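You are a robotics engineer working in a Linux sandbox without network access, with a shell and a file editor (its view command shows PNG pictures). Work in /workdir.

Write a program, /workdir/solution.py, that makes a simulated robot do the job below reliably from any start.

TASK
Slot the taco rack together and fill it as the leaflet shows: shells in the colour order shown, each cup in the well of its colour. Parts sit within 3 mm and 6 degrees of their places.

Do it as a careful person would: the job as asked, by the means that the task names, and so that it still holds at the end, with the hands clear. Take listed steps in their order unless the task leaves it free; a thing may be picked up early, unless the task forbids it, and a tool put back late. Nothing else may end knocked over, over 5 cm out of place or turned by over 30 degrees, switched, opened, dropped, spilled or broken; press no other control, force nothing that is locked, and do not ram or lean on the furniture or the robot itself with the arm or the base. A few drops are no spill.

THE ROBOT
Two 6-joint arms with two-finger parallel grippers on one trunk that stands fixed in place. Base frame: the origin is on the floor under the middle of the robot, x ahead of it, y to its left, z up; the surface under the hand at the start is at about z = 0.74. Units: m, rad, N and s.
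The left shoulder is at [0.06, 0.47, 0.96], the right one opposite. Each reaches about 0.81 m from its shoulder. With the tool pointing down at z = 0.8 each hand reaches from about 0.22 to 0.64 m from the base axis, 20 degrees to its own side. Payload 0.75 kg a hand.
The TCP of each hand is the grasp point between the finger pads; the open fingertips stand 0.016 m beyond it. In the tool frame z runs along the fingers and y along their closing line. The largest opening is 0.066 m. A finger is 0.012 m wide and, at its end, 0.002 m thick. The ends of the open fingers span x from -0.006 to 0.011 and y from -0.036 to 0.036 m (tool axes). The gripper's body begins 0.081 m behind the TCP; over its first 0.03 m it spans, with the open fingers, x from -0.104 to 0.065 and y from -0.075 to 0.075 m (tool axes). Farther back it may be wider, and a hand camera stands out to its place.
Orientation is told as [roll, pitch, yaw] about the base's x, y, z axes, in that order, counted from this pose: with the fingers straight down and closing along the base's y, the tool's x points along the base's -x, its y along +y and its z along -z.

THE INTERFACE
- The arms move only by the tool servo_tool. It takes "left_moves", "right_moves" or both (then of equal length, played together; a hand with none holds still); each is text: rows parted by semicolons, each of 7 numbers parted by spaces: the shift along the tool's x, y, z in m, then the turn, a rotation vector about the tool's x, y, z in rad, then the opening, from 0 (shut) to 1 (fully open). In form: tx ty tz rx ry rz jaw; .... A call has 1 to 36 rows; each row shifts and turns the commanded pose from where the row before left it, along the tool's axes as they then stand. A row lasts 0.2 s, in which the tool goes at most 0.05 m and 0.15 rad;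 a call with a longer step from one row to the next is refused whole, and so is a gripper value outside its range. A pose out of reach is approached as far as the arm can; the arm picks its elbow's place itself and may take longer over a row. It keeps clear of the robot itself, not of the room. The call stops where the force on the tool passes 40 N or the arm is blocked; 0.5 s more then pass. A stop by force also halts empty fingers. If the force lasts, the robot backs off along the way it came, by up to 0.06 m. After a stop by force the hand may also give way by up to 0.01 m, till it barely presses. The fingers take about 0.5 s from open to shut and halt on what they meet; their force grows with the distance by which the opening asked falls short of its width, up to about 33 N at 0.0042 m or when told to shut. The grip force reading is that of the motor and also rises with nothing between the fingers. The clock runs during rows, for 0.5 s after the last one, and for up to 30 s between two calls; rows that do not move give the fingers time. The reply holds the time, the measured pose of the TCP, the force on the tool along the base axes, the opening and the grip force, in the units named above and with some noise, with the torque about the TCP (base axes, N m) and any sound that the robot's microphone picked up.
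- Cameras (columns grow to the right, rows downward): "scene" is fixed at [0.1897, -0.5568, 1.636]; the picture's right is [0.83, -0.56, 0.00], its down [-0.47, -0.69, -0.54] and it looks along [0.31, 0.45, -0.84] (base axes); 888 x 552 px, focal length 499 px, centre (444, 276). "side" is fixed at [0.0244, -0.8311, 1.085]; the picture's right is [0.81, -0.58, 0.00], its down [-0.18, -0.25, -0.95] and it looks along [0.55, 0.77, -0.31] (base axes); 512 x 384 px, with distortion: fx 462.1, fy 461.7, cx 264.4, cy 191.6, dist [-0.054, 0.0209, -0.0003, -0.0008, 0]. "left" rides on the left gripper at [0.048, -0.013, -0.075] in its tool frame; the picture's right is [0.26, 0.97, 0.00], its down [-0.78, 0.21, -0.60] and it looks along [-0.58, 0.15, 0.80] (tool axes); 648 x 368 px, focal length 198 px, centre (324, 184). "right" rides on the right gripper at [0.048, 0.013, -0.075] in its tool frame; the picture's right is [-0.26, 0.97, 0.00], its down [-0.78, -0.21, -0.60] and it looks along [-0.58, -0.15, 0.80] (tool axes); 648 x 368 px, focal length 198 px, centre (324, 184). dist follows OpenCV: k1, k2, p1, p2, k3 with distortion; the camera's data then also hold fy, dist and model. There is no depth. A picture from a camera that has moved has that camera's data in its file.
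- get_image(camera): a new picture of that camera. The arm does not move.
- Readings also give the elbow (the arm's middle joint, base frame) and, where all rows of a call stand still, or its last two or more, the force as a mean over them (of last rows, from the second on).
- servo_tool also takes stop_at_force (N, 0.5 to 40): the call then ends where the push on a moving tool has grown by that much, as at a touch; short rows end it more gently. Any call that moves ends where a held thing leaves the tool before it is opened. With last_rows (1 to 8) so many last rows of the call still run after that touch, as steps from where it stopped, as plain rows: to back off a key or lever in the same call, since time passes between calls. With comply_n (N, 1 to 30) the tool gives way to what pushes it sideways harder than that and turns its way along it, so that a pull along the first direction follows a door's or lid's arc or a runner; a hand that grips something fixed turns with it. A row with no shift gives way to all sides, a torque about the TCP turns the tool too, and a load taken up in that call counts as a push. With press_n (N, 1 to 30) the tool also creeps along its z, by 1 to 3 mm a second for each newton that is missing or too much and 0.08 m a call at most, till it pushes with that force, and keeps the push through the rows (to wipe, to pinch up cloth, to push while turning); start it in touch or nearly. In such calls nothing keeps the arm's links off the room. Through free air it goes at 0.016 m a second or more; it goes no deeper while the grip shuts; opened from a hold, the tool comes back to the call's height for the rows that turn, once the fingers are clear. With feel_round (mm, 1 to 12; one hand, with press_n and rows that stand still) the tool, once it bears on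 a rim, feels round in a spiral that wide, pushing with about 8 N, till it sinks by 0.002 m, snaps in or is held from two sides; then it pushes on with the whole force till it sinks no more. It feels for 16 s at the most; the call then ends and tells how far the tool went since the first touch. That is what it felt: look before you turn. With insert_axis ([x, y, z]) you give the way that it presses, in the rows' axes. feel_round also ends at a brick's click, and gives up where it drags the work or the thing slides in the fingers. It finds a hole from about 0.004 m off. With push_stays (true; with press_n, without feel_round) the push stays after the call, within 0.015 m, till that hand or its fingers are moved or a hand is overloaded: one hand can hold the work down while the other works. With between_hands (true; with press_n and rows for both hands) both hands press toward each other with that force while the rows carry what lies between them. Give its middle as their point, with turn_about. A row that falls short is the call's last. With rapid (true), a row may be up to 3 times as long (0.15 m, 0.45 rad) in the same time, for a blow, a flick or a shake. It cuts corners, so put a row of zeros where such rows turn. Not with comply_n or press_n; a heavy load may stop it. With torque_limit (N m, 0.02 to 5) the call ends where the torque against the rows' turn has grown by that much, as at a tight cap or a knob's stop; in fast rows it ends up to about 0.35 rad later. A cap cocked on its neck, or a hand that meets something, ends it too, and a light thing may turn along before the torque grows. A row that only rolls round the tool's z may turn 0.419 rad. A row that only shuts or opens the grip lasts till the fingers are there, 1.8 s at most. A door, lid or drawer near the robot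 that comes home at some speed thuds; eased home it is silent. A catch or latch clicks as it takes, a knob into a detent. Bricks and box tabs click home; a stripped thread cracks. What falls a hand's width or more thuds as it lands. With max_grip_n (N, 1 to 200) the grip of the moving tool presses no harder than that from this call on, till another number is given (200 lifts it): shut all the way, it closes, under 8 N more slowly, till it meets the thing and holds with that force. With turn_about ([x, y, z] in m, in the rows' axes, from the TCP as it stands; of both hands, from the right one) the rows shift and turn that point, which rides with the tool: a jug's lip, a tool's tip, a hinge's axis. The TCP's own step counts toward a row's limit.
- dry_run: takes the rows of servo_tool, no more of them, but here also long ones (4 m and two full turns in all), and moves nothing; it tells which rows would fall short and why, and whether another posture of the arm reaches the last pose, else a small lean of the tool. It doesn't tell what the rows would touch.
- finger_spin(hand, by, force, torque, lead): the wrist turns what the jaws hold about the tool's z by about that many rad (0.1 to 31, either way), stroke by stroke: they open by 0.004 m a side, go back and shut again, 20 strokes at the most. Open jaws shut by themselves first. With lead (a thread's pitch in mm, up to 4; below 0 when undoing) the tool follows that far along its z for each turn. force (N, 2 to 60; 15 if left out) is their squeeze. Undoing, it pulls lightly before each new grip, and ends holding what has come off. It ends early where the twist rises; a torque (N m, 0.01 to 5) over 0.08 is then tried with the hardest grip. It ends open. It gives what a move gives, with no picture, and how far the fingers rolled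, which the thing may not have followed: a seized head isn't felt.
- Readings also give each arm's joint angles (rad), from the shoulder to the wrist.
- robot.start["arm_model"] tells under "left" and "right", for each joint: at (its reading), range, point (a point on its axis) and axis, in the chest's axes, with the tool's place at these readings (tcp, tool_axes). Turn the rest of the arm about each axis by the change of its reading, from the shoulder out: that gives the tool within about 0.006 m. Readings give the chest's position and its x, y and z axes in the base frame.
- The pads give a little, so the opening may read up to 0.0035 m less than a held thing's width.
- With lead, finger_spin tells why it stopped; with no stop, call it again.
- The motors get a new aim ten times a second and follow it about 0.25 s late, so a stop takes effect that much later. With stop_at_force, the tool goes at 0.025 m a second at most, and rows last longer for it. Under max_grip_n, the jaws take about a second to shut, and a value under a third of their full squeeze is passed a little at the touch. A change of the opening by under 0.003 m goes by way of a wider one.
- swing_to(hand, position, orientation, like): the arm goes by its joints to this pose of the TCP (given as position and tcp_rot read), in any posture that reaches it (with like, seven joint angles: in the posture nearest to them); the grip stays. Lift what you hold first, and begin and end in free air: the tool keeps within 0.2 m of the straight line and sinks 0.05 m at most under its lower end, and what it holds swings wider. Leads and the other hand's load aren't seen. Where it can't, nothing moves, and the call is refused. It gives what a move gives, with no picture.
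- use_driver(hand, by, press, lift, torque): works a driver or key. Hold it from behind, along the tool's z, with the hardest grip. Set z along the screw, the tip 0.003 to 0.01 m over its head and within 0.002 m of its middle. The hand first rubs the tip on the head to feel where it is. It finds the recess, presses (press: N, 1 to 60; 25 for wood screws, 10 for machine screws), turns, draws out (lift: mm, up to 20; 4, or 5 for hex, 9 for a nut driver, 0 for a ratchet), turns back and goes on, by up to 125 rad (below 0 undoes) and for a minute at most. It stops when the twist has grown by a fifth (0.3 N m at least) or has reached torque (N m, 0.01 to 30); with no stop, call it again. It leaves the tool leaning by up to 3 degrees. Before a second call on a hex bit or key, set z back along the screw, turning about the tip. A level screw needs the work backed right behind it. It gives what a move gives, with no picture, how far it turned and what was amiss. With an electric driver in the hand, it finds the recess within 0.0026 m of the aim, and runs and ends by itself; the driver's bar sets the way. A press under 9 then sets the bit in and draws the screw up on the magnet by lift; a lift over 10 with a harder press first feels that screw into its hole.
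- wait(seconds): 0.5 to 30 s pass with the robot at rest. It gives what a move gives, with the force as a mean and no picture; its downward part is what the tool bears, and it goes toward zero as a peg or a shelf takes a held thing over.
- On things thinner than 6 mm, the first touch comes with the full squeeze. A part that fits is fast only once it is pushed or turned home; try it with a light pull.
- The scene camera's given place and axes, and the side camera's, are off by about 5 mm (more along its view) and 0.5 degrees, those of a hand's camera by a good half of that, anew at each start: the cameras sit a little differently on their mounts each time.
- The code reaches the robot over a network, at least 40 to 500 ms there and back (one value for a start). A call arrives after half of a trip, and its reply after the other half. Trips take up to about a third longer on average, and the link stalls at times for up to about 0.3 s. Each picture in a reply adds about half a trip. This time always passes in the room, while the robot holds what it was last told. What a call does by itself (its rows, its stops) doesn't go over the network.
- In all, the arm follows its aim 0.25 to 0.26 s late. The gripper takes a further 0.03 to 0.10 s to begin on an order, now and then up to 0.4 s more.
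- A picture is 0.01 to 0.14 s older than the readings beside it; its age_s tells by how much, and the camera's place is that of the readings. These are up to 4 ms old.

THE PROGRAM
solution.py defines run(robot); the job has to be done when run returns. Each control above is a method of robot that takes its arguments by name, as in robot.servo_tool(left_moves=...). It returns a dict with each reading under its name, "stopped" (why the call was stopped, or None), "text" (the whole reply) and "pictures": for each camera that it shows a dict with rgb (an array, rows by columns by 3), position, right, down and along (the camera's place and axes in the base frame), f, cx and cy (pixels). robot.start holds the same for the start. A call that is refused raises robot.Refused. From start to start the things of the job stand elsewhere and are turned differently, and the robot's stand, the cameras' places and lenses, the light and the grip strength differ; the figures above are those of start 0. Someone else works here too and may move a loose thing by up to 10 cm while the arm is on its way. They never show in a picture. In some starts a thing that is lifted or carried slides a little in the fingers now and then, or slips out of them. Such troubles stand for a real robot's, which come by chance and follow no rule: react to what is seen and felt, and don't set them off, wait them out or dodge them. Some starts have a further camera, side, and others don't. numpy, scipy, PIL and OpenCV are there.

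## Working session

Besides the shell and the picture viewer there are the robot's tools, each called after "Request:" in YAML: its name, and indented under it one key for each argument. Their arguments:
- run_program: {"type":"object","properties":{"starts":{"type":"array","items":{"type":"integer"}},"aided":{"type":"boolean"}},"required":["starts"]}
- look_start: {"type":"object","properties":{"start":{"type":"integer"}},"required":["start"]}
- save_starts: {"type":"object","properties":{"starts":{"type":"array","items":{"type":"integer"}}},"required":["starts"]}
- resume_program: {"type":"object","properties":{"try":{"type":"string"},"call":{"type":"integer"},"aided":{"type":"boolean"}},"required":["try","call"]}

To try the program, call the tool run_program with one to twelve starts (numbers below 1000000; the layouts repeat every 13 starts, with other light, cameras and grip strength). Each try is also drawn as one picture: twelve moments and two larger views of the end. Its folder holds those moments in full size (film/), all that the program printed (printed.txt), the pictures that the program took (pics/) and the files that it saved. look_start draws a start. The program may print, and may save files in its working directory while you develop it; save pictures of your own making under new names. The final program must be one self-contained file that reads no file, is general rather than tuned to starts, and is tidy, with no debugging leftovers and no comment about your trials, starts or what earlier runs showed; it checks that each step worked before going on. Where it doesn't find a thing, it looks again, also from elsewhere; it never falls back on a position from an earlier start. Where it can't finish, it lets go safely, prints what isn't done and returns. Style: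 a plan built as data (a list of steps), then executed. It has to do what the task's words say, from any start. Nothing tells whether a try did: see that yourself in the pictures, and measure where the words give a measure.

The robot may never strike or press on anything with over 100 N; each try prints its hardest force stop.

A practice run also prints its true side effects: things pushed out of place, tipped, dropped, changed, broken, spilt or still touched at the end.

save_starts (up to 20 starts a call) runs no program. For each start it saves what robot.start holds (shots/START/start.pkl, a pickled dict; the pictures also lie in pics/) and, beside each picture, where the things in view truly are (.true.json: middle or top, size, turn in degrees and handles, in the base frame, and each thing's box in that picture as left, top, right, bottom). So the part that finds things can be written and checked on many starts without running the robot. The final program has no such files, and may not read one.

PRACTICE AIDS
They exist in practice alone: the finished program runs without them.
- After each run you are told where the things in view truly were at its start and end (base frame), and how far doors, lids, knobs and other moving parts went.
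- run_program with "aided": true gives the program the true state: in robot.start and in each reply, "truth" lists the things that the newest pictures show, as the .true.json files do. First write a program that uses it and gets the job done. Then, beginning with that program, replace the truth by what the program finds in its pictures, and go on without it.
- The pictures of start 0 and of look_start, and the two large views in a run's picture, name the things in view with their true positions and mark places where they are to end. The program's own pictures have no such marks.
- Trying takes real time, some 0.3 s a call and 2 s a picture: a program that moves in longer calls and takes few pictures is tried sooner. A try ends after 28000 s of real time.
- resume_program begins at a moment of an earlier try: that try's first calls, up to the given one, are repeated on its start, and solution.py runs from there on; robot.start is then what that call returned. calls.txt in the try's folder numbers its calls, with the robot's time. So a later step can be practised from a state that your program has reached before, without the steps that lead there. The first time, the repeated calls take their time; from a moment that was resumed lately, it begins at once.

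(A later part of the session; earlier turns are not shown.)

```bash
cd /workdir && cat dev/src/d_vision.py
```

```text
# ---------------------------------------------------------------- pictures

TABLE_COLOUR = np.array([1.2, 1.0, 0.69])
# hue, its tolerance in degrees, and the saturations at which a tone begins and is certain
TONES = {'red': (0, 14, 0.15, 0.3), 'green': (115, 45, 0.1, 0.25), 'teal': (175, 35, 0.15, 0.3),
         'yellow': (42, 10, 0.55, 0.68), 'orange': (17, 10, 0.55, 0.7), 'wood': (21, 9, 0.1, 0.2),
         'table': (37, 10, 0.1, 0.2)}


def ramp(value, low, high):
    return np.clip((value - low) / (high - low), 0, 1)


def lookup(image, pixels):
    """The image's values at pixel positions of any array shape."""
    grid = (pixels - 0.5).astype(np.float32).reshape(len(pixels), -1, 2)
    values = cv2.remap(image, grid, None, cv2.INTER_LINEAR, borderMode=cv2.BORDER_REPLICATE)
    return values.reshape(pixels.shape[:-1] + image.shape[2:])


def camera_pose(data):
    axes = np.array([data['right'], data['down'], data['along']]).T
    u, _, v = np.linalg.svd(axes)
    return frame(data['position'], u @ v)


class View:
    """A camera's pose and lens, and what may hide things from it."""

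    def __init__(self, pose, f, centre, size, blockers=()):
        self.pose, self.f, self.centre, self.size, self.blockers = pose, f, centre, size, list(blockers)

    def project(self, points):
        local = carry(inverse(self.pose), points)
        return self.centre + self.f * local[..., :2] / np.maximum(local[..., 2:], 0.01)

    def frames(self, pixels, margin=0):
        return ((pixels > margin) & (pixels < self.size - margin)).all(-1)

    def shows(self, points, others=()):
        inside = self.frames(self.project(points), 4) & ((points - self.pose[:3, 3]) @ self.pose[:3, 2] > 0.02)
        inside[inside] = ~hidden(self.pose[:3, 3], points[inside], self.blockers + list(others))
        return inside

    def range_to(self, pose):
        return norm(pose[:3, 3] - self.pose[:3, 3])


class Picture(View):
    """A view with its white-balanced picture."""

    def __init__(self, data, pose, gain=(1, 1, 1), blockers=()):
        rgb = np.asarray(data['rgb'])
        super().__init__(pose, data['f'], np.array([data['cx'], data['cy']]), np.array(rgb.shape[1::-1]), blockers)
        if 'dist' in data:
            lens = [np.array([[self.f, 0, data['cx']], [0, fy, data['cy']], [0, 0, 1]])
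                    for fy in (data.get('fy', self.f), self.f)]
            rgb = cv2.undistort(rgb, lens[0], np.asarray(data['dist'], float), None, lens[1])
        rgb = rgb.astype(np.float32) / 255
        burnt = ramp(rgb.max(2, keepdims=True), 0.88, 0.98)
        self.rgb = rgb * (burnt + (1 - burnt) * np.float32(gain))
        self.maps = {}

    def table_gain(self):
        """The white balance that gives the table top its known colour."""
        spots = at_height(grid((0.22, 0.62), (-0.5, 0.45), 0.01), TABLE)
        colours = lookup(self.rgb, self.project(spots[self.shows(spots)]))
        colours = colours[(colours[:, 0] > 1.2 * colours[:, 2]) & (colours[:, 1] > 0.2) & (colours.max(1) < 0.9)]
        if len(colours) < 50:
            return np.ones(3)
        return TABLE_COLOUR / np.median(colours / colours[:, 1:2], 0)

    def tone(self, name, blur=0):
        """How much each pixel is of the named colour, from 0 to 1."""
        if (name, blur) not in self.maps:
            self.maps[name, blur] = cv2.GaussianBlur(self.tone(name), (0, 0), blur) if blur else self.classify(name)
        return self.maps[name, blur]

    def classify(self, name):
        if 'planes' not in self.maps:
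            smooth = cv2.GaussianBlur(self.rgb, (0, 0), 0.7)
            self.maps['planes'] = cv2.split(smooth) + cv2.split(cv2.cvtColor(smooth, cv2.COLOR_RGB2HSV))
        red, green, blue, hue, saturation, value = self.maps['planes']
        if name == 'dark':
            around = cv2.morphologyEx(value, cv2.MORPH_CLOSE, np.ones((17, 17)))
            return ramp(1 - value / (around + 0.01), 0.15, 0.45)
        if name == 'grey':
            return ramp(abs(red - blue) / (red + green + blue + 0.1), 0.11, 0.06) * ramp(value, 0.7, 0.5)
        if name == 'paper':
            return ramp(saturation, 0.32, 0.22) * ramp(value / np.median(value), 0.5, 0.7)
        if name == 'purple':
            return (ramp((blue - green) / (green + 0.03), -0.04, 0.05) * ramp((red - green) / (green + 0.03), 0, 0.1)
                    * ramp(red / (blue + 0.01), 1.5, 1.25))
        middle, tolerance, faint, full = TONES[name]
        return (ramp(abs(wrap(hue - middle, 360)), 1.3 * tolerance, 0.7 * tolerance)
                * ramp(saturation, faint, full) * ramp(saturation * value, 0.02, 0.045)).astype(np.float32)


# ---------------------------------------------------------------- fitting shapes to pictures

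Marks = namedtuple('Marks', 'point along out tone outline')
Fit = namedtuple('Fit', 'pose support count spread')


def visible_marks(picture, parts, pose, others=(), pitch=3.0):
    """The marks of a rigid group of parts, (shape, place in the group), that the picture should show."""
    bodies = [(shape, pose @ place) for shape, place in parts]
    found = []
    for (shape, place), (_, body) in zip(parts, bodies):
        sight = carry(inverse(body), picture.pose[:3, 3]) - shape.point
        left, right = (sight * shape.left).sum(1) > 0, (sight * shape.right).sum(1) > 0
        index = np.flatnonzero((left != right) | (left & shape.crease))
        points = carry(body, shape.point[index])
        lengths = np.linalg.norm(picture.project(carry(body, shape.point[index] + shape.along[index]))
                                 - picture.project(points), axis=1)
        keep = np.diff(np.floor(np.cumsum(np.minimum(lengths / pitch, 1))), prepend=0) > 0
        keep[keep] = picture.shows(points[keep], bodies + list(others))
        index = index[keep]
        found.append((carry(place, shape.point[index]), unit(shape.along[index]) @ place[:3, :3].T,
                      shape.out[index] @ place[:3, :3].T, shape.tone[index],
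                      (left != right)[index] | shape.painted[index]))
    return Marks(*(np.concatenate(column) for column in zip(*found)))


def cast(picture, marks, pose):
    """Where the marks fall in the picture, and their outward normals there."""
    pixels = picture.project(carry(pose, marks.point))
    along = unit(picture.project(carry(pose, marks.point + 0.2 * MM * marks.along)) - pixels)
    normals = along[:, ::-1] * [1, -1]
    out = picture.project(carry(pose, marks.point + 0.2 * MM * marks.out)) - pixels
    return pixels, normals * np.where((normals * out).sum(1, keepdims=True) < 0, -1, 1)


def contrast(picture, marks, pixels, normals, reach):
    """How much more each outline mark has its colour just inside than just outside; pixels may hold many guesses."""
    scores = np.zeros(pixels.shape[:-1])
    for name in set(marks.tone[marks.outline]):
        chosen = marks.outline & (marks.tone == name)
        image, at, step = picture.tone(name, reach * 0.6), pixels[..., chosen, :], normals[chosen] * reach
        inner, outer = lookup(image, at - step), lookup(image, at + step)
        scores[..., chosen] = inner - outer if name != 'dark' else lookup(image, at) - lookup(image, at + 3 * step)
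    return scores * picture.frames(pixels)


def search(picture, parts, pose, slack, others=(), rng=None, reaches=(6, 5, 4, 3, 2, 2, 1.5, 1.5)):
    """A rough fit by colour: guesses drawn within the slack close in on the best outline."""
    rng = rng or np.random.default_rng(0)
    mean, spread = np.zeros(slack.shape[1]), np.eye(slack.shape[1])
    for reach in reaches:
        here = nudged(pose, slack @ mean)
        marks = visible_marks(picture, parts, here, others, pitch=6.0)
        if marks.outline.sum() < 5:
            return here
        guesses = mean + rng.standard_normal((500, len(mean))) @ spread.T
        steps = guesses @ slack.T
        offsets = marks.point @ pose[:3, :3].T
        angles = np.linalg.norm(steps[:, 3:], axis=1)[:, None, None] + 1e-9
        axes = steps[:, None, 3:] / angles
        swing = np.cross(axes, offsets)
        points = offsets + np.sin(angles) * swing + (1 - np.cos(angles)) * np.cross(axes, swing)
        pixels = picture.project(points + pose[:3, 3] + steps[:, None, :3])
        scores = contrast(picture, marks, pixels, cast(picture, marks, here)[1], reach).sum(1) / marks.outline.sum()
        best = guesses[np.argsort(0.004 * (guesses ** 2).sum(1) - scores)[:25]]
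        mean = best[:10].mean(0)
        spread = np.linalg.cholesky(np.cov(best.T) * 1.2 + 0.15 * spread @ spread.T)
    return nudged(pose, slack @ mean)


def edge_offsets(picture, marks, pixels, normals, reach):
    """How far along its normal each mark's edge lies in the picture, and how clear it is."""
    offsets = np.arange(-reach - 2, reach + 2.1, 0.5)
    line = pixels[:, None] + normals[:, None] * offsets[:, None]
    across = normals[:, None, ::-1] * [1, -1]
    colour = sum(lookup(picture.rgb, line + across * k) for k in (-1, 0, 1)) / 3
    slope = colour[:, 2:] - colour[:, :-2]
    shading = (slope * unit(colour[:, 1:-1] + 0.01)).sum(2)
    strength = np.sqrt(np.maximum(6 * (slope ** 2).sum(2) - 5.8 * shading ** 2, 0))
    strength /= colour.mean((1, 2))[:, None] + 0.1
    favour = np.ones_like(strength)
    for name in set(marks.tone[marks.outline]):
        chosen = marks.outline & (marks.tone == name)
        tone = lookup(picture.tone(name), line[chosen])
        drop = np.pad(tone[:, :-6] - tone[:, 6:], ((0, 0), (2, 2)), 'edge')
        favour[chosen] = (0.3 + ramp(drop, -0.1, 0.6)) * ((shading[chosen] > 0) if name == 'dark' else drop > -0.2)
    peaks = (strength[:, 1:-1] >= strength[:, :-2]) & (strength[:, 1:-1] > strength[:, 2:])
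    score = (np.sqrt(strength) * favour)[:, 1:-1] * peaks * np.exp(-0.5 * (offsets[2:-2] / reach) ** 2)
    rows, best = np.arange(len(pixels)), score.argmax(1) + 1
    before, peak, after = (strength[rows, best + k] for k in (-1, 0, 1))
    shift = np.clip(0.25 * (before - after) / np.minimum(before - 2 * peak + after, -1e-6), -0.3, 0.3)
    return offsets[best + 1] + shift, ramp(peak, 0.015, 0.08) * np.minimum(favour[rows, best], 1) * peaks[rows, best - 1]


def coloured(picture, marks, pixels, normals):
    """Which marks have their colour close inside them."""
    found = np.ones(len(pixels), bool)
    for name in set(marks.tone) - {'dark'}:
        chosen = marks.tone == name
        inside = pixels[chosen, None] - normals[chosen, None] * np.array([[1], [2.5], [5]])
        found[chosen] = lookup(picture.tone(name), inside).max(1) > 0.15
    return found


def leverage(view, marks, pose):
    """For each mark, how many pixels a step of the pose moves it across its edge."""
    pixels, normals = cast(view, marks, pose)
    points = carry(pose, marks.point)
    depths = (points - view.pose[:3, 3]) @ view.pose[:3, 2]
    pull = np.c_[normals * view.f, -(normals * (pixels - view.centre)).sum(1)] / depths[:, None]
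    pull = pull @ view.pose[:3, :3].T
    return np.c_[pull, np.cross(points - pose[:3, 3], pull)]


def edge_terms(picture, marks, pose, reach):
    """For each mark: its leverage, its offset from its edge in the picture, and its weight."""
    offsets, weights = edge_offsets(picture, marks, *cast(picture, marks, pose), reach)
    return leverage(picture, marks, pose), offsets, weights * np.where(marks.outline, 1, 0.3)


def refine(picture, parts, prior, slack, start=None, others=(), reaches=(5, 4, 3, 2, 2, 1.5)):
    """A fine fit to the picture's edges; the prior pose may be off by the columns of slack."""
    pose = prior if start is None else start
    u, sizes, _ = np.linalg.svd(slack, full_matrices=False)
    stiffness = u @ np.diag(1 / (sizes ** 2 + 1e-10)) @ u.T + 1e10 * (np.eye(6) - u @ u.T)
    for reach in reaches:
        marks = visible_marks(picture, parts, pose, others)
        if len(marks.point) < 8:
            return Fit(pose, 0.0, 0, slack @ slack.T)
        slopes, offsets, weights = edge_terms(picture, marks, pose, reach)
        step, scale = np.zeros(6), max(0.5, reach / 3)
        for _ in range(4):
            trust = weights / (1 + ((offsets - slopes @ step) / scale) ** 2) ** 2
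            normal = (slopes.T * trust) @ slopes + stiffness
            step = np.linalg.solve(normal, slopes.T @ (trust * offsets) + stiffness @ gap(pose, prior))
        pose = nudged(pose, step)
    pixels, normals = cast(picture, marks, pose)
    agrees = (abs(offsets - slopes @ step) < 1.0) & (weights > 0.2) & coloured(picture, marks, pixels, normals)
    agrees = agrees[marks.outline]
    return Fit(pose, float(agrees.mean()) if len(agrees) else 0.0, int(agrees.sum()), np.linalg.inv(normal))


def locate(picture, parts, prior, slack, others=(), searches=2):
    """The best of several fits near a prior pose."""
    rng = np.random.default_rng(0)
    starts = [prior] + [search(picture, parts, prior, slack, others, rng) for _ in range(searches)]
    fits = [refine(picture, parts, prior, slack, start, others, (3, 2.5, 2, 2, 1.5, 1.5)) for start in starts]
    return max(fits, key=lambda fit: fit.count * fit.support)


def clipped(polygon, near=0.015):
    """What is left of a polygon, in a camera's frame, ahead of that camera."""
    kept = []
    for a, b in zip(polygon, np.roll(polygon, -1, 0)):
        if a[2] > near:
            kept.append(a)
        if (a[2] > near) != (b[2] > near):
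            kept.append(a + (b - a) * (near - a[2]) / (b[2] - a[2]))
    return np.array(kept)


def silhouette(view, bodies):
    mask = np.zeros(view.size[::-1], np.uint8)
    for shape, pose in bodies:
        triangles = carry(inverse(view.pose) @ pose, shape.triangles)
        ahead = (triangles[..., 2] > 0.015).sum(1)
        for polygon in [*triangles[ahead == 3], *map(clipped, triangles[ahead % 3 > 0])]:
            pixels = view.centre + view.f * polygon[:, :2] / polygon[:, 2:]
            cv2.fillConvexPoly(mask, np.round((pixels - 0.5) * 4).astype(np.int32), 1, shift=2)
    return mask


def likeness(picture, parts, pose, others=()):
    """How well the parts' colours fill their silhouette and end there, from 0 to 1; what is hidden doesn't count."""
    whole = silhouette(picture, [(shape, pose @ place) for shape, place in parts if len(shape.tone)])
    tone = np.max([picture.tone(name) for shape, _ in parts for name in set(shape.tone) - {'dark'}], axis=0)
    nearer = [body for body in others if picture.range_to(body[1]) < picture.range_to(pose) and body[0] is not BOARD]
    shown = silhouette(picture, picture.blockers + nearer) == 0
    rim = max(2, int(0.12 * np.sqrt(whole.sum())))
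    around = cv2.dilate(whole, np.ones((2 * rim + 1,) * 2)) > whole
    inside = tone[shown & (whole > 0)]
    return float(inside.sum() / (len(inside) + tone[shown & around].sum() + 0.15 * whole.sum() + 1))


def rough_guesses(picture, parts, rest, period, key, region):
    """Scored poses of the parts in one rest, with their key point wherever the region shows its colour."""
    tone, point = key
    bare = View(picture.pose, picture.f, picture.centre, picture.size)
    seeds = at_height(region, carry(rest, point)[2])
    pixels = picture.project(seeds)
    seeds = seeds[(lookup(picture.tone(tone, 1.0), pixels) > 0.25) & picture.frames(pixels)]
    cells = np.unique(np.floor(seeds / 0.1), axis=0, return_inverse=True)[1].ravel()
    for cell in set(cells):
        middle = seeds[cells == cell].mean(0)
        shifts = seeds[cells == cell] - middle
        reach = float(np.clip(np.round(4 * MM * picture.f / norm(middle - picture.pose[:3, 3])), 2, 7))
        for yaw in np.arange(*period, 0.012 / max(shape.radius for shape, _ in parts)):
            pose = flat(0, 0, 0, yaw) @ rest
            pose[:3, 3] += middle - carry(pose, point)
            marks = visible_marks(bare, parts, pose, pitch=2 * reach)
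            if marks.outline.sum() >= 8:
                pixels = picture.project(carry(pose, marks.point) + shifts[:, None])
                scores = contrast(picture, marks, pixels, cast(picture, marks, pose)[1], reach).sum(1)
                yield scores.max() / (marks.outline.sum() + 5), frame(shifts[scores.argmax()]) @ pose


def spot(picture, parts, rests, key, region, others=(), most=5):
    """(merit, pose) of the likeliest places of the parts in a region, each in one of the rests (pose, yaw range)."""
    guesses = [guess for rest, period in rests for guess in rough_guesses(picture, parts, rest, period, key, region)]
    found, tried = [], []
    for score, pose in sorted(guesses, key=lambda guess: -guess[0]):
        if len(found) == most or score < 0.05:
            break
        if all(norm(pose[:3, 3] - other[:3, 3]) > 0.03 or abs(pose[:3, 2] @ other[:3, 2]) < 0.9 for other in tried):
            tried.append(pose)
            slack = freedom(pose, frame(pose[:3, 3]), [5 * MM, 5 * MM, 2 * MM, 0.3 * DEG, 0.3 * DEG, 5 * DEG])
            rough = search(picture, parts, pose, slack, others, reaches=(3, 2, 2, 1.5, 1.5))
            fit = refine(picture, parts, pose, slack, rough, others, reaches=(2, 2, 1.5))
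            found.append((np.sqrt(fit.support * likeness(picture, parts, fit.pose, others)), fit.pose))
    return found
```

```bash
cd /workdir && cat dev/src/e_arm.py dev/src/f_things.py
```

```text
# ---------------------------------------------------------------- the arms

SHOULDERS = {'left': np.array([0.06, 0.47, 0.96]), 'right': np.array([0.06, -0.47, 0.96])}
UPPER_ARM, FOREARM, HAND, CRANK = 0.30585, 0.300, 0.1997, 0.1962
JOINT_LOW = np.array([-2.9, -1.7, 0.1, -2.9, 0.15, -2.85])
JOINT_HIGH = np.array([2.9, 1.2, 3.0, 2.9, 2.12, 2.85])
REACH = 0.578
OPEN = 0.066
DOWN = np.diag([-1.0, 1.0, -1.0])
WIND_UP = np.array([5, 14, 8, 6, 6, 6]) * 1e-3
BIAS_LIMITS = np.array([0.015] * 3 + [0.03] * 3)
OFFSET_SIZES = np.array([0.02, 0.015, 0.015, 0.04, 0.04, 0.08])


class Trouble(Exception):
    """Something did not go as it should."""


def links_at(side, joints):
    """The poses of the upper arm, the forearm and the tool, each with z along it."""
    upper = frame(SHOULDERS[side], about(Z, joints[0]) @ about(Y, joints[1] + CRANK))
    fore = upper @ frame(Z * UPPER_ARM, about(Y, joints[2] - CRANK))
    hand = fore @ frame(Z * FOREARM, about(Z, joints[3]) @ about(Y, joints[4]) @ about(Z, joints[5]))
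    return upper, fore, hand @ frame(Z * HAND)


def tool_at(side, joints):
    return links_at(side, joints)[2]


def wrist_of(side, tools):
    return tools[..., :3, 3] - HAND * tools[..., :3, 2] - SHOULDERS[side]


def joints_for(side, tools):
    x, y, z = np.moveaxis(wrist_of(side, tools), -1, 0)
    bend = np.arccos(np.clip((x * x + y * y + z * z - UPPER_ARM ** 2 - FOREARM ** 2) / (2 * UPPER_ARM * FOREARM), -1, 1))
    swing = np.arctan2(y, x)
    lift = np.arctan2(np.hypot(x, y), z) - np.arctan2(FOREARM * np.sin(bend), UPPER_ARM + FOREARM * np.cos(bend))
    hand = about(Y, -lift - bend) @ about(Z, -swing) @ tools[..., :3, :3]
    return np.stack([swing, lift - CRANK, bend + CRANK, np.arctan2(hand[..., 1, 2], hand[..., 0, 2]),
                     np.arccos(np.clip(hand[..., 2, 2], -1, 1)), np.arctan2(hand[..., 2, 1], -hand[..., 2, 0])], -1)


def strain(side, tools, spare=0.0):
    """How awkward poses are for the arm; endless where it can't take them, even with the spare share of its margins."""
    stretch = np.linalg.norm(wrist_of(side, tools), axis=-1)
    costs, near = np.full(stretch.shape, np.inf), stretch < REACH + 0.01 * spare
    joints = joints_for(side, tools[near])
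    able = ((joints > JOINT_LOW - 0.07 * spare) & (joints < JOINT_HIGH + 0.07 * spare)).all(-1)
    roll, pitch, twist = joints[:, 3:].T
    costs[near] = np.where(able, excess(stretch[near], REACH - 0.03, 0.015) + excess(abs(roll), 1.3, 0.5)
                           + excess(abs(pitch - 1.25), 0.6, 0.15) + excess(abs(twist), 1.8, 0.5), np.inf)
    return costs


def within_reach(side, tool):
    """The pose, drawn toward the shoulder as far as the arm's length asks."""
    wrist = wrist_of(side, tool)
    over = norm(wrist[:2]) - np.sqrt(max((REACH - MM) ** 2 - wrist[2] ** 2, 0))
    return frame(np.r_[-unit(wrist[:2]) * max(over, 0), 0]) @ tool


def lag(joints, way):
    """How far each joint's aim must lead it, against weight and friction, when it turns that way."""
    out = UPPER_ARM * np.sin(joints[1] + CRANK) + FOREARM * np.sin(joints[1] + joints[2])
    return (np.array([0, 1.5 - 43 * out, -4, 0, 0, 0]) + way * np.array([2, 2 + 27 * out, 6.7, 3.3, 3, 2])) * 1e-3


def pointing(position, heading, tilt=0.0):
    """A tool pose with the camera behind it, looking along the heading, and the fingers tilted that way."""
    return frame(position, about(Z, heading) @ about(Y, -tilt) @ DOWN)


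def twist_and_lean(side, tool):
    """The tool's turn about the vertical, counted round from the arm's bearing, and its lean within that."""
    rotation = tool[:3, :3] @ DOWN
    wrist = wrist_of(side, tool)
    bearing = np.arctan2(wrist[1], wrist[0])
    twist = bearing + wrap(np.arctan2(rotation[1, 0] - rotation[0, 1], rotation[0, 0] + rotation[1, 1]) - bearing)
    return np.r_[twist, turn_of(about(Z, -twist) @ rotation)]


def shares(count):
    """Shares of a way that start and end gently."""
    return (1 - np.cos(np.pi * np.arange(1, count + 1) / count)) / 2


def line(start, end, pace=0.02):
    """Poses on the straight way between two, with at most about pace metres from one to the next."""
    step = gap(start, end)
    count = int(np.ceil(1.5 * max(norm(step[:3]), 0.3 * norm(step[3:]), 1e-6) / pace))
    return [nudged(start, step * share) for share in shares(count)]


def steady_line(start, end, pace):
    """Poses on the straight way between two, evenly spaced."""
    step = gap(start, end)
    count = int(np.ceil(max(norm(step[:3]), 0.15 * norm(step[3:]), 1e-6) / pace))
    return [nudged(start, step * (index + 1) / count) for index in range(count)]


def route(side, start, end, pace=0.03):
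    """Poses on a way that stays within reach and unwinds the wrist; what is upright at both ends stays so."""
    ends = np.array([np.r_[(wrist_of(side, tool) + SHOULDERS[side])[:2], tool[2, 3], twist_and_lean(side, tool)]
                     for tool in (start, end)])
    step = ends[1] - ends[0]
    length = max(norm(step[:3]), norm(end[:3, 3] - start[:3, 3]), 0.3 * norm(step[3:]), 1e-6)
    poses = []
    for share in shares(int(np.ceil(1.5 * length / pace))):
        x, y, z, twist, *lean = ends[0] + step * share
        rotation = about(Z, twist) @ turn(lean) @ DOWN
        poses.append(within_reach(side, frame((x + HAND * rotation[0, 2], y + HAND * rotation[1, 2], z), rotation)))
    return poses


def drawn_mount(side):
    s = 1 if side == 'left' else -1
    return camera_pose({'position': (0.0482, -0.0126 * s, -0.0745), 'right': (0.2560 * s, 0.9667, 0),
                        'down': (-0.7757, 0.2053 * s, -0.5968), 'along': (-0.5769, 0.1528 * s, 0.8024)})


class Arm:
    """One arm with its camera. Poses are true ones: the offsets of the joints' readings are allowed for."""

    def __init__(self, robot, side):
        self.robot, self.side, self.sign = robot, side, 1 if side == 'left' else -1
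        self.offsets, self.bias, self.way = np.zeros(6), np.zeros(6), np.zeros(6)
        self.mount, self.gain, self.jaw = drawn_mount(side), None, 1.0
        self.lens = Picture(robot.start['pictures'][side], SAME)
        self.read(robot.start)
        self.lose_track()

    def read(self, reply):
        roll, pitch, yaw = reply[self.side + '_tcp_rot']
        self.reading = frame(reply[self.side + '_position'], about(Z, yaw) @ about(Y, pitch) @ about(X, roll) @ DOWN)
        self.joints = joints_for(self.side, self.reading)
        self.width, self.angles = reply[self.side + '_width'], list(reply[self.side + '_joint angles'])

    def lose_track(self):
        """Go on from the measured pose, where the robot's commanded pose isn't known."""
        self.aim, self.goal, self.passed, self.on_track = self.reading, self.pose, self.joints, False

    def regain_track(self):
        """Make the commanded pose known again, by a swing on the spot in free air."""
        aim = tool_at(self.side, self.joints + lag(self.joints, 0))
        orientation = Rotation.from_matrix(aim[:3, :3] @ DOWN).as_euler('xyz')
        self.read(self.robot.swing_to(hand=self.side, position=aim[:3, 3].tolist(), orientation=orientation.tolist(),
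                                      like=self.angles))
        self.aim, self.goal, self.bias, self.on_track = aim, self.pose, np.zeros(6), True

    @property
    def pose(self):
        return tool_at(self.side, self.joints + self.offsets)

    @property
    def bodies(self):
        upper, fore, tool = links_at(self.side, self.joints + self.offsets)
        return [(LINK, upper), (LINK, fore)] + hand_bodies(self.width, tool)

    def send(self, aims):
        """Command the poses, one a row, and take the readings after them."""
        rows, last = [], self.aim
        for aim in aims:
            step = gap(last, aim)
            count = int(np.ceil(max(norm(step[:3]) / 0.048, norm(step[3:]) / 0.145, 1e-9)))
            for _ in range(count):
                local = (step.reshape(2, 3) @ last[:3, :3]).ravel() / count
                last = nudged(last, step / count)
                rows.append((' '.join(f'{value:.6f}' for value in (*local, self.jaw)), last))
        for first in range(0, len(rows), 36):
            texts, poses = zip(*rows[first:first + 36])
            reply = self.robot.servo_tool(**{self.side + '_moves': ';'.join(texts)})
            self.read(reply)
            self.aim = poses[-1]
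            if reply['stopped'] or 'out of reach' in reply['text']:
                self.lose_track()
                raise Trouble(f'the {self.side} arm stopped: {reply["stopped"] or "out of reach"}')

    def follow(self, poses):
        """Go through the poses, leading each joint by its lag."""
        if np.isinf(strain(self.side, np.array(poses), spare=1)).any():
            raise Trouble(f'the {self.side} arm cannot reach there')
        aims = []
        for pose in poses:
            wanted = joints_for(self.side, nudged(pose, self.bias)) - self.offsets
            moves = abs(wanted - self.passed) > 1.5e-3
            self.way = np.where(moves, np.sign(wanted - self.passed), self.way)
            self.passed = np.where(moves, wanted, self.passed)
            aims.append(tool_at(self.side, wanted + lag(wanted, self.way)))
        self.goal = poses[-1]
        self.send(aims)

    def shift(self, pose, pace=0.02):
        self.follow(line(self.goal, pose, pace))

    def settle(self, pose, tolerance, tries=5):
        """Bring the hand within the tolerance of a pose in free air, each joint set to carry on downward."""
        joints = joints_for(self.side, pose)
        wind_up = WIND_UP * np.where(joints_for(self.side, raised(pose, -0.01)) - joints < -1.5e-3, -1, 1)
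        run_in = [tool_at(self.side, joints - wind_up * share) for share in (1, 1, 0.6, 0.3, 0.1, 0)]
        for attempt in range(tries):
            self.follow(line(self.goal, run_in[0], 0.012)[:-1] + run_in)
            miss = gap(self.pose, pose)
            if max(norm(miss[:3] * (1, 1, 0.4)), norm(miss[3:] * (0.05, 0.05, 0.12))) < tolerance * (1 + attempt / 5):
                return
            self.bias = np.clip(self.bias + (0.8 if attempt == 0 else 0.55) * miss, -BIAS_LIMITS, BIAS_LIMITS)

    def relax(self):
        """Stop pushing sideways on what the hand touches, and press down on it only lightly."""
        pose = raised(self.pose, -1.5 * MM)
        self.passed = joints_for(self.side, nudged(pose, self.bias)) - self.offsets
        self.follow([pose])

    def set_jaws(self, width, wait=True):
        self.jaw = float(np.clip(width / OPEN, 0, 1))
        if wait:
            self.send([self.aim] * 2)

    def view_from(self, tool):
        return View(tool @ self.mount, self.lens.f, self.lens.centre, self.lens.size, pair(FINGERS, OPEN, tool))

    def look(self):
        reply = self.robot.get_image(camera=self.side)
        data, camera = reply['pictures'][self.side], self.pose @ self.mount
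        fingers = pair(FINGERS, self.width, self.pose)
        if self.gain is None:
            self.gain = Picture(data, camera, blockers=fingers).table_gain()
        return Picture(data, camera, self.gain, fingers)

    def wobble(self, pose, scale=1.0):
        """How far a pose that this hand's camera sees may be off through the hand's own pose."""
        return freedom(pose, self.pose, [0.7 * MM] * 3 + [0.25 * DEG] * 3) * scale


def find_mount(side, pictures, widths):
    """Where a camera truly sits on its hand, from the fingers in its pictures; also the share of edges that agree."""
    drawn_at, rng, fits = drawn_mount(side), np.random.default_rng(0), []
    for picture in pictures:
        picture.pose, picture.blockers = drawn_at, []
    wide = freedom(SAME, drawn_at, [2.5 * MM] * 3 + [0.25 * DEG] * 3)
    for attempt in range(16):
        picture, edges = pictures[attempt % len(pictures)], pair(FINGER_EDGES, widths[attempt % len(pictures)])
        if attempt < 2:
            rough = search(picture, edges, SAME, wide, rng=rng, reaches=(8, 7, 6, 5, 4, 3, 2, 2))
        else:
            rough = search(picture, edges, nudged(SAME, wide @ rng.standard_normal(6)), wide / 2, rng=rng)
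        pose, slack, supports = SAME, wide, []
        for picture, width in zip(pictures, widths):
            fit = refine(picture, pair(FINGER_EDGES, width), pose, slack, rough)
            pose, rough, slack = fit.pose, fit.pose, np.linalg.cholesky(fit.spread)
            supports.append(fit.support)
        fits.append((inverse(pose) @ drawn_at, np.mean(supports)))
        if fits[-1][1] > 0.8:
            break
    return max(fits, key=lambda fit: fit[1])


def find_offsets(sightings, board):
    """The offsets of both arms' joint readings, the board's pose, and the misfit of each sighting of it.

    A sighting holds the side, the joint readings and the board's pose in the tool frame.
    """
    def unpack(values):
        offsets = dict(zip(SHOULDERS, values[:12].reshape(2, 6) * OFFSET_SIZES))
        return offsets, nudged(board, np.r_[values[12:14] * 12 * MM, 0, 0, 0, values[14] * 2 * DEG])

    def misfits(values):
        offsets, pose = unpack(values)
        return np.array([gap(tool_at(side, joints + offsets[side]), pose @ inverse(seen))
                         for side, joints, seen in sightings]) / ([0.6 * MM] * 3 + [0.2 * DEG] * 3)

    values = least_squares(lambda v: np.r_[misfits(v).ravel(), v], np.zeros(15), loss='soft_l1').x
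    return (*unpack(values), np.sqrt((misfits(values) ** 2).mean(1)))


# ---------------------------------------------------------------- the things, and how each is held and set in

TIP = np.array([3, 0, 14.5]) * MM
STANDING = frame(Z * TABLE)
WALL_LEAN = np.arctan(0.13)
HALF_TURNS = flat(0, 0, 0, np.array([0, np.pi]))

# tool: where the hand goes to take the thing; held: where it is once the thing has settled between the pads
Grips = namedtuple('Grips', 'tool held cost')
# way: poses of a part in its seat's frame; gate: the height that it must have sunk below at their end
Stage = namedtuple('Stage', 'way gate')


@dataclass(eq=False)
class Kind:
    name: str
    shape: Shape
    key: tuple  # a colour, and a point that shows it
    twins: np.ndarray  # the turns that leave it looking the same
    grips: Grips = None
    jaws: float = OPEN  # the opening to take it with
    release: float = OPEN  # the opening to let it go with
    widths: tuple = (0, 0)  # between which the opening reads while it is held
    hover: np.ndarray = None  # where it is lined up, in its seat's frame
    stages: tuple = ()
    stands: bool = False  # whether it may be put down on the table

    def __post_init__(self):
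        self.points = spread_over(self.shape, max(0.015, self.shape.radius / 8))
        self.sole = self.shape.corners[self.shape.corners[:, 2] < 0.1 * MM]
        self.middle = (self.shape.corners.min(0) + self.shape.corners.max(0)) / 2


@dataclass(eq=False)
class Seat:
    name: str
    kind: Kind
    place: np.ndarray  # in the board's frame


class Thing:
    """A thing whose place is told in the frame of its bearer: another thing, an arm, or (None) the room."""

    def __init__(self, kind, place=frame((9, 0, TABLE)), bearer=None):
        self.kind, self.place, self.bearer, self.lost = kind, place, bearer, bearer is None

    @property
    def pose(self):
        return self.place if self.bearer is None else self.bearer.pose @ self.place

    @property
    def body(self):
        return self.kind.shape, self.pose

    @property
    def root(self):
        return self.bearer.root if isinstance(self.bearer, Thing) else self

    def put(self, pose, bearer):
        self.place, self.bearer = pose if bearer is None else inverse(bearer.pose) @ pose, bearer


def level(pose):
    return flat(*pose[:2, 3], TABLE, yaw_of(pose))


def pinch(point, tilt, lean=0.0, heading=0.0):
    """The tool's pose with its fingertips at a point, closing across the heading and leaning to its left."""
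    return frame(point, about(Z, heading) @ about(X, -lean)) @ pointing((0, 0, 0), 0, tilt) @ frame(-TIP)


def way_out(tool):
    """The steepest direction in which the fingers slide off what is between them."""
    return unit(Z - tool[2, 1] * tool[:3, 1])


def collect(choices):
    return Grips(*map(np.array, zip(*choices)))


def plate_grips():
    return collect((pinch((0, 0, 0.026), tilt * DEG),) * 2 + (((tilt - 10) / 30) ** 2,) for tilt in range(-20, 41, 10))


def cup_grips():
    return collect((pointing((0, 0, 0.033), 0, tilt * DEG),) * 2 + (((tilt - 10) / 25) ** 2,) for tilt in range(0, 41, 10))


def shell_grips():
    """Pinches on one wall. A hand that leans more than the wall tips the shell its own way as it shuts."""
    choices = []
    for wall, (x, z), tilt, extra in itertools.product((1, -1), ((0, 0.048), (-0.02, 0.044), (-0.038, 0.036)),
                                                       (0, 15, 30, 45, 58), (0, 10, 20)):
        point = (x, wall * (8.7 * MM + 0.13 * z), z)
        choices.append((pinch(point, tilt * DEG, wall * (WALL_LEAN + extra * DEG)), pinch(point, tilt * DEG, wall * WALL_LEAN),
                        (x / 0.025) ** 2 + ((tilt - 15) / 30) ** 2 + (extra / 8) ** 2))
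    return collect(choices)


def board_pinches():
    """(tool, opening, cost) of the pinches on the web between the wells and on the walls round them."""
    walls = [(0.1285, 0, 0, 0.050, 0.5)]
    for side in (1, -1):
        walls += [(0.1613, 0.035 * side, np.pi / 2, 0.040, 1), (0.1285, 0.066 * side, 0, 0.038, 1)]
    for (x, y, heading, jaws, cost), flip, tilt in itertools.product(walls, (0, np.pi), np.array([-15, 0, 15, 33]) * DEG):
        point = carry(flat(x, y, 9 * MM + 5 * MM * abs(np.sin(tilt)), heading + flip), X * 3 * MM * np.tan(tilt))
        yield pinch(point, tilt, heading=heading + flip), jaws, cost + (tilt / 0.5) ** 2


def over(height, across=0.0, lean=0.0):
    """A pose near a seat, in mm and degrees."""
    return frame((0, across * MM, height * MM), about(X, -lean * DEG))


def shell_kind(tone):
    return Kind(f'{tone} shell', make_shell(tone), (tone, (0, 0, 0.03)), HALF_TURNS, shell_grips(), 0.020, 0.008, (-1, 0.008),
                over(38), (Stage([over(9)], 0.014), Stage([over(-3)], 2.2 * MM)), stands=True)


def cup_kind(tone):
    return Kind(f'{tone} cup', make_cup(tone), (tone, (0, 0, 0.035)), flat(0, 0, 0, np.arange(24) * 15 * DEG), cup_grips(),
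                OPEN, 0.064, (0.044, 0.060), over(16), (Stage([over(-4)], 3.5 * MM),), stands=True)


BOARD_KIND = Kind('board', BOARD, ('red', (*WELLS['red'], 0.015)), SAME[None])
HOLDER_KIND = Kind('holder', HOLDER, ('orange', (0, -0.0175, 0.04)), SAME[None])
LEAFLET_KIND = Kind('leaflet', LEAFLET, ('paper', (0.066, 0, 0.13)), SAME[None])
# A foot comes down leaning, with one edge in its slot, and is pushed to the slot's far side before it is set upright.
FOOT_KIND = Kind('cross foot', FOOT, ('orange', (0, 0, 0.02)), HALF_TURNS, plate_grips(), 0.022, 0.018, (0.002, 0.008),
                 over(14, -1.8, 4), (Stage([over(4, -1.8, 4), over(3, 3.2, 4), over(0, 1.5), over(-5)], 3 * MM),))
RAIL_KIND = Kind('notched rail', RAIL, ('teal', (0, 0, 0.01)), HALF_TURNS, plate_grips(), 0.022, 0.018, (0.002, 0.008),
                 over(42), (Stage([over(23)], 0.030), Stage([over(5)], 0.011), Stage([over(-4)], 2.2 * MM)))
YELLOW_SHELL, PURPLE_SHELL = shell_kind('yellow'), shell_kind('purple')
RED_CUP, GREEN_CUP = cup_kind('red'), cup_kind('green')
BOARD_PINCHES = list(board_pinches())

HOLDER_STOCK = [(FOOT_KIND, -0.0525), (FOOT_KIND, -0.0175), (RAIL_KIND, 0.0175), (RAIL_KIND, 0.0525)]
LOOSE_STOCK = [YELLOW_SHELL, YELLOW_SHELL, PURPLE_SHELL, PURPLE_SHELL, RED_CUP, GREEN_CUP]

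# The leaflet's steps, as places in the board's frame. Bays count from the end without wells.
SEATS = [
    Seat('the outer cross foot', FOOT_KIND, flat(SLOTS[0], 0, 0.011, np.pi / 2)),
    Seat('the inner cross foot', FOOT_KIND, flat(SLOTS[1], 0, 0.011, np.pi / 2)),
    Seat('the first rail', RAIL_KIND, flat(-0.036, -0.0304, 0.018, 0)),
    Seat('the second rail', RAIL_KIND, flat(-0.036, 0.0304, 0.018, 0)),
    Seat('a yellow shell in bay 1', YELLOW_SHELL, flat(-0.111, 0, 0.032, np.pi / 2)),
    Seat('a yellow shell in bay 3', YELLOW_SHELL, flat(-0.011, 0, 0.032, np.pi / 2)),
    Seat('a purple shell in bay 2', PURPLE_SHELL, flat(-0.061, 0, 0.032, np.pi / 2)),
    Seat('a purple shell in bay 4', PURPLE_SHELL, flat(0.039, 0, 0.032, np.pi / 2)),
    Seat('the red cup', RED_CUP, flat(*WELLS['red'], 0.009, 0)),
    Seat('the green cup', GREEN_CUP, flat(*WELLS['green'], 0.009, 0)),
]


def misplacement(kind, place, seat_place):
    """How far a part's middle is from its seat's, and by what angle it is turned from it."""
    off = inverse(seat_place) @ place
    angle = lean_of(off) if len(kind.twins) > 2 else min(norm(turn_of((off @ twin)[:3, :3])) for twin in kind.twins)
    return norm(carry(off, kind.middle) - kind.middle), angle
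```

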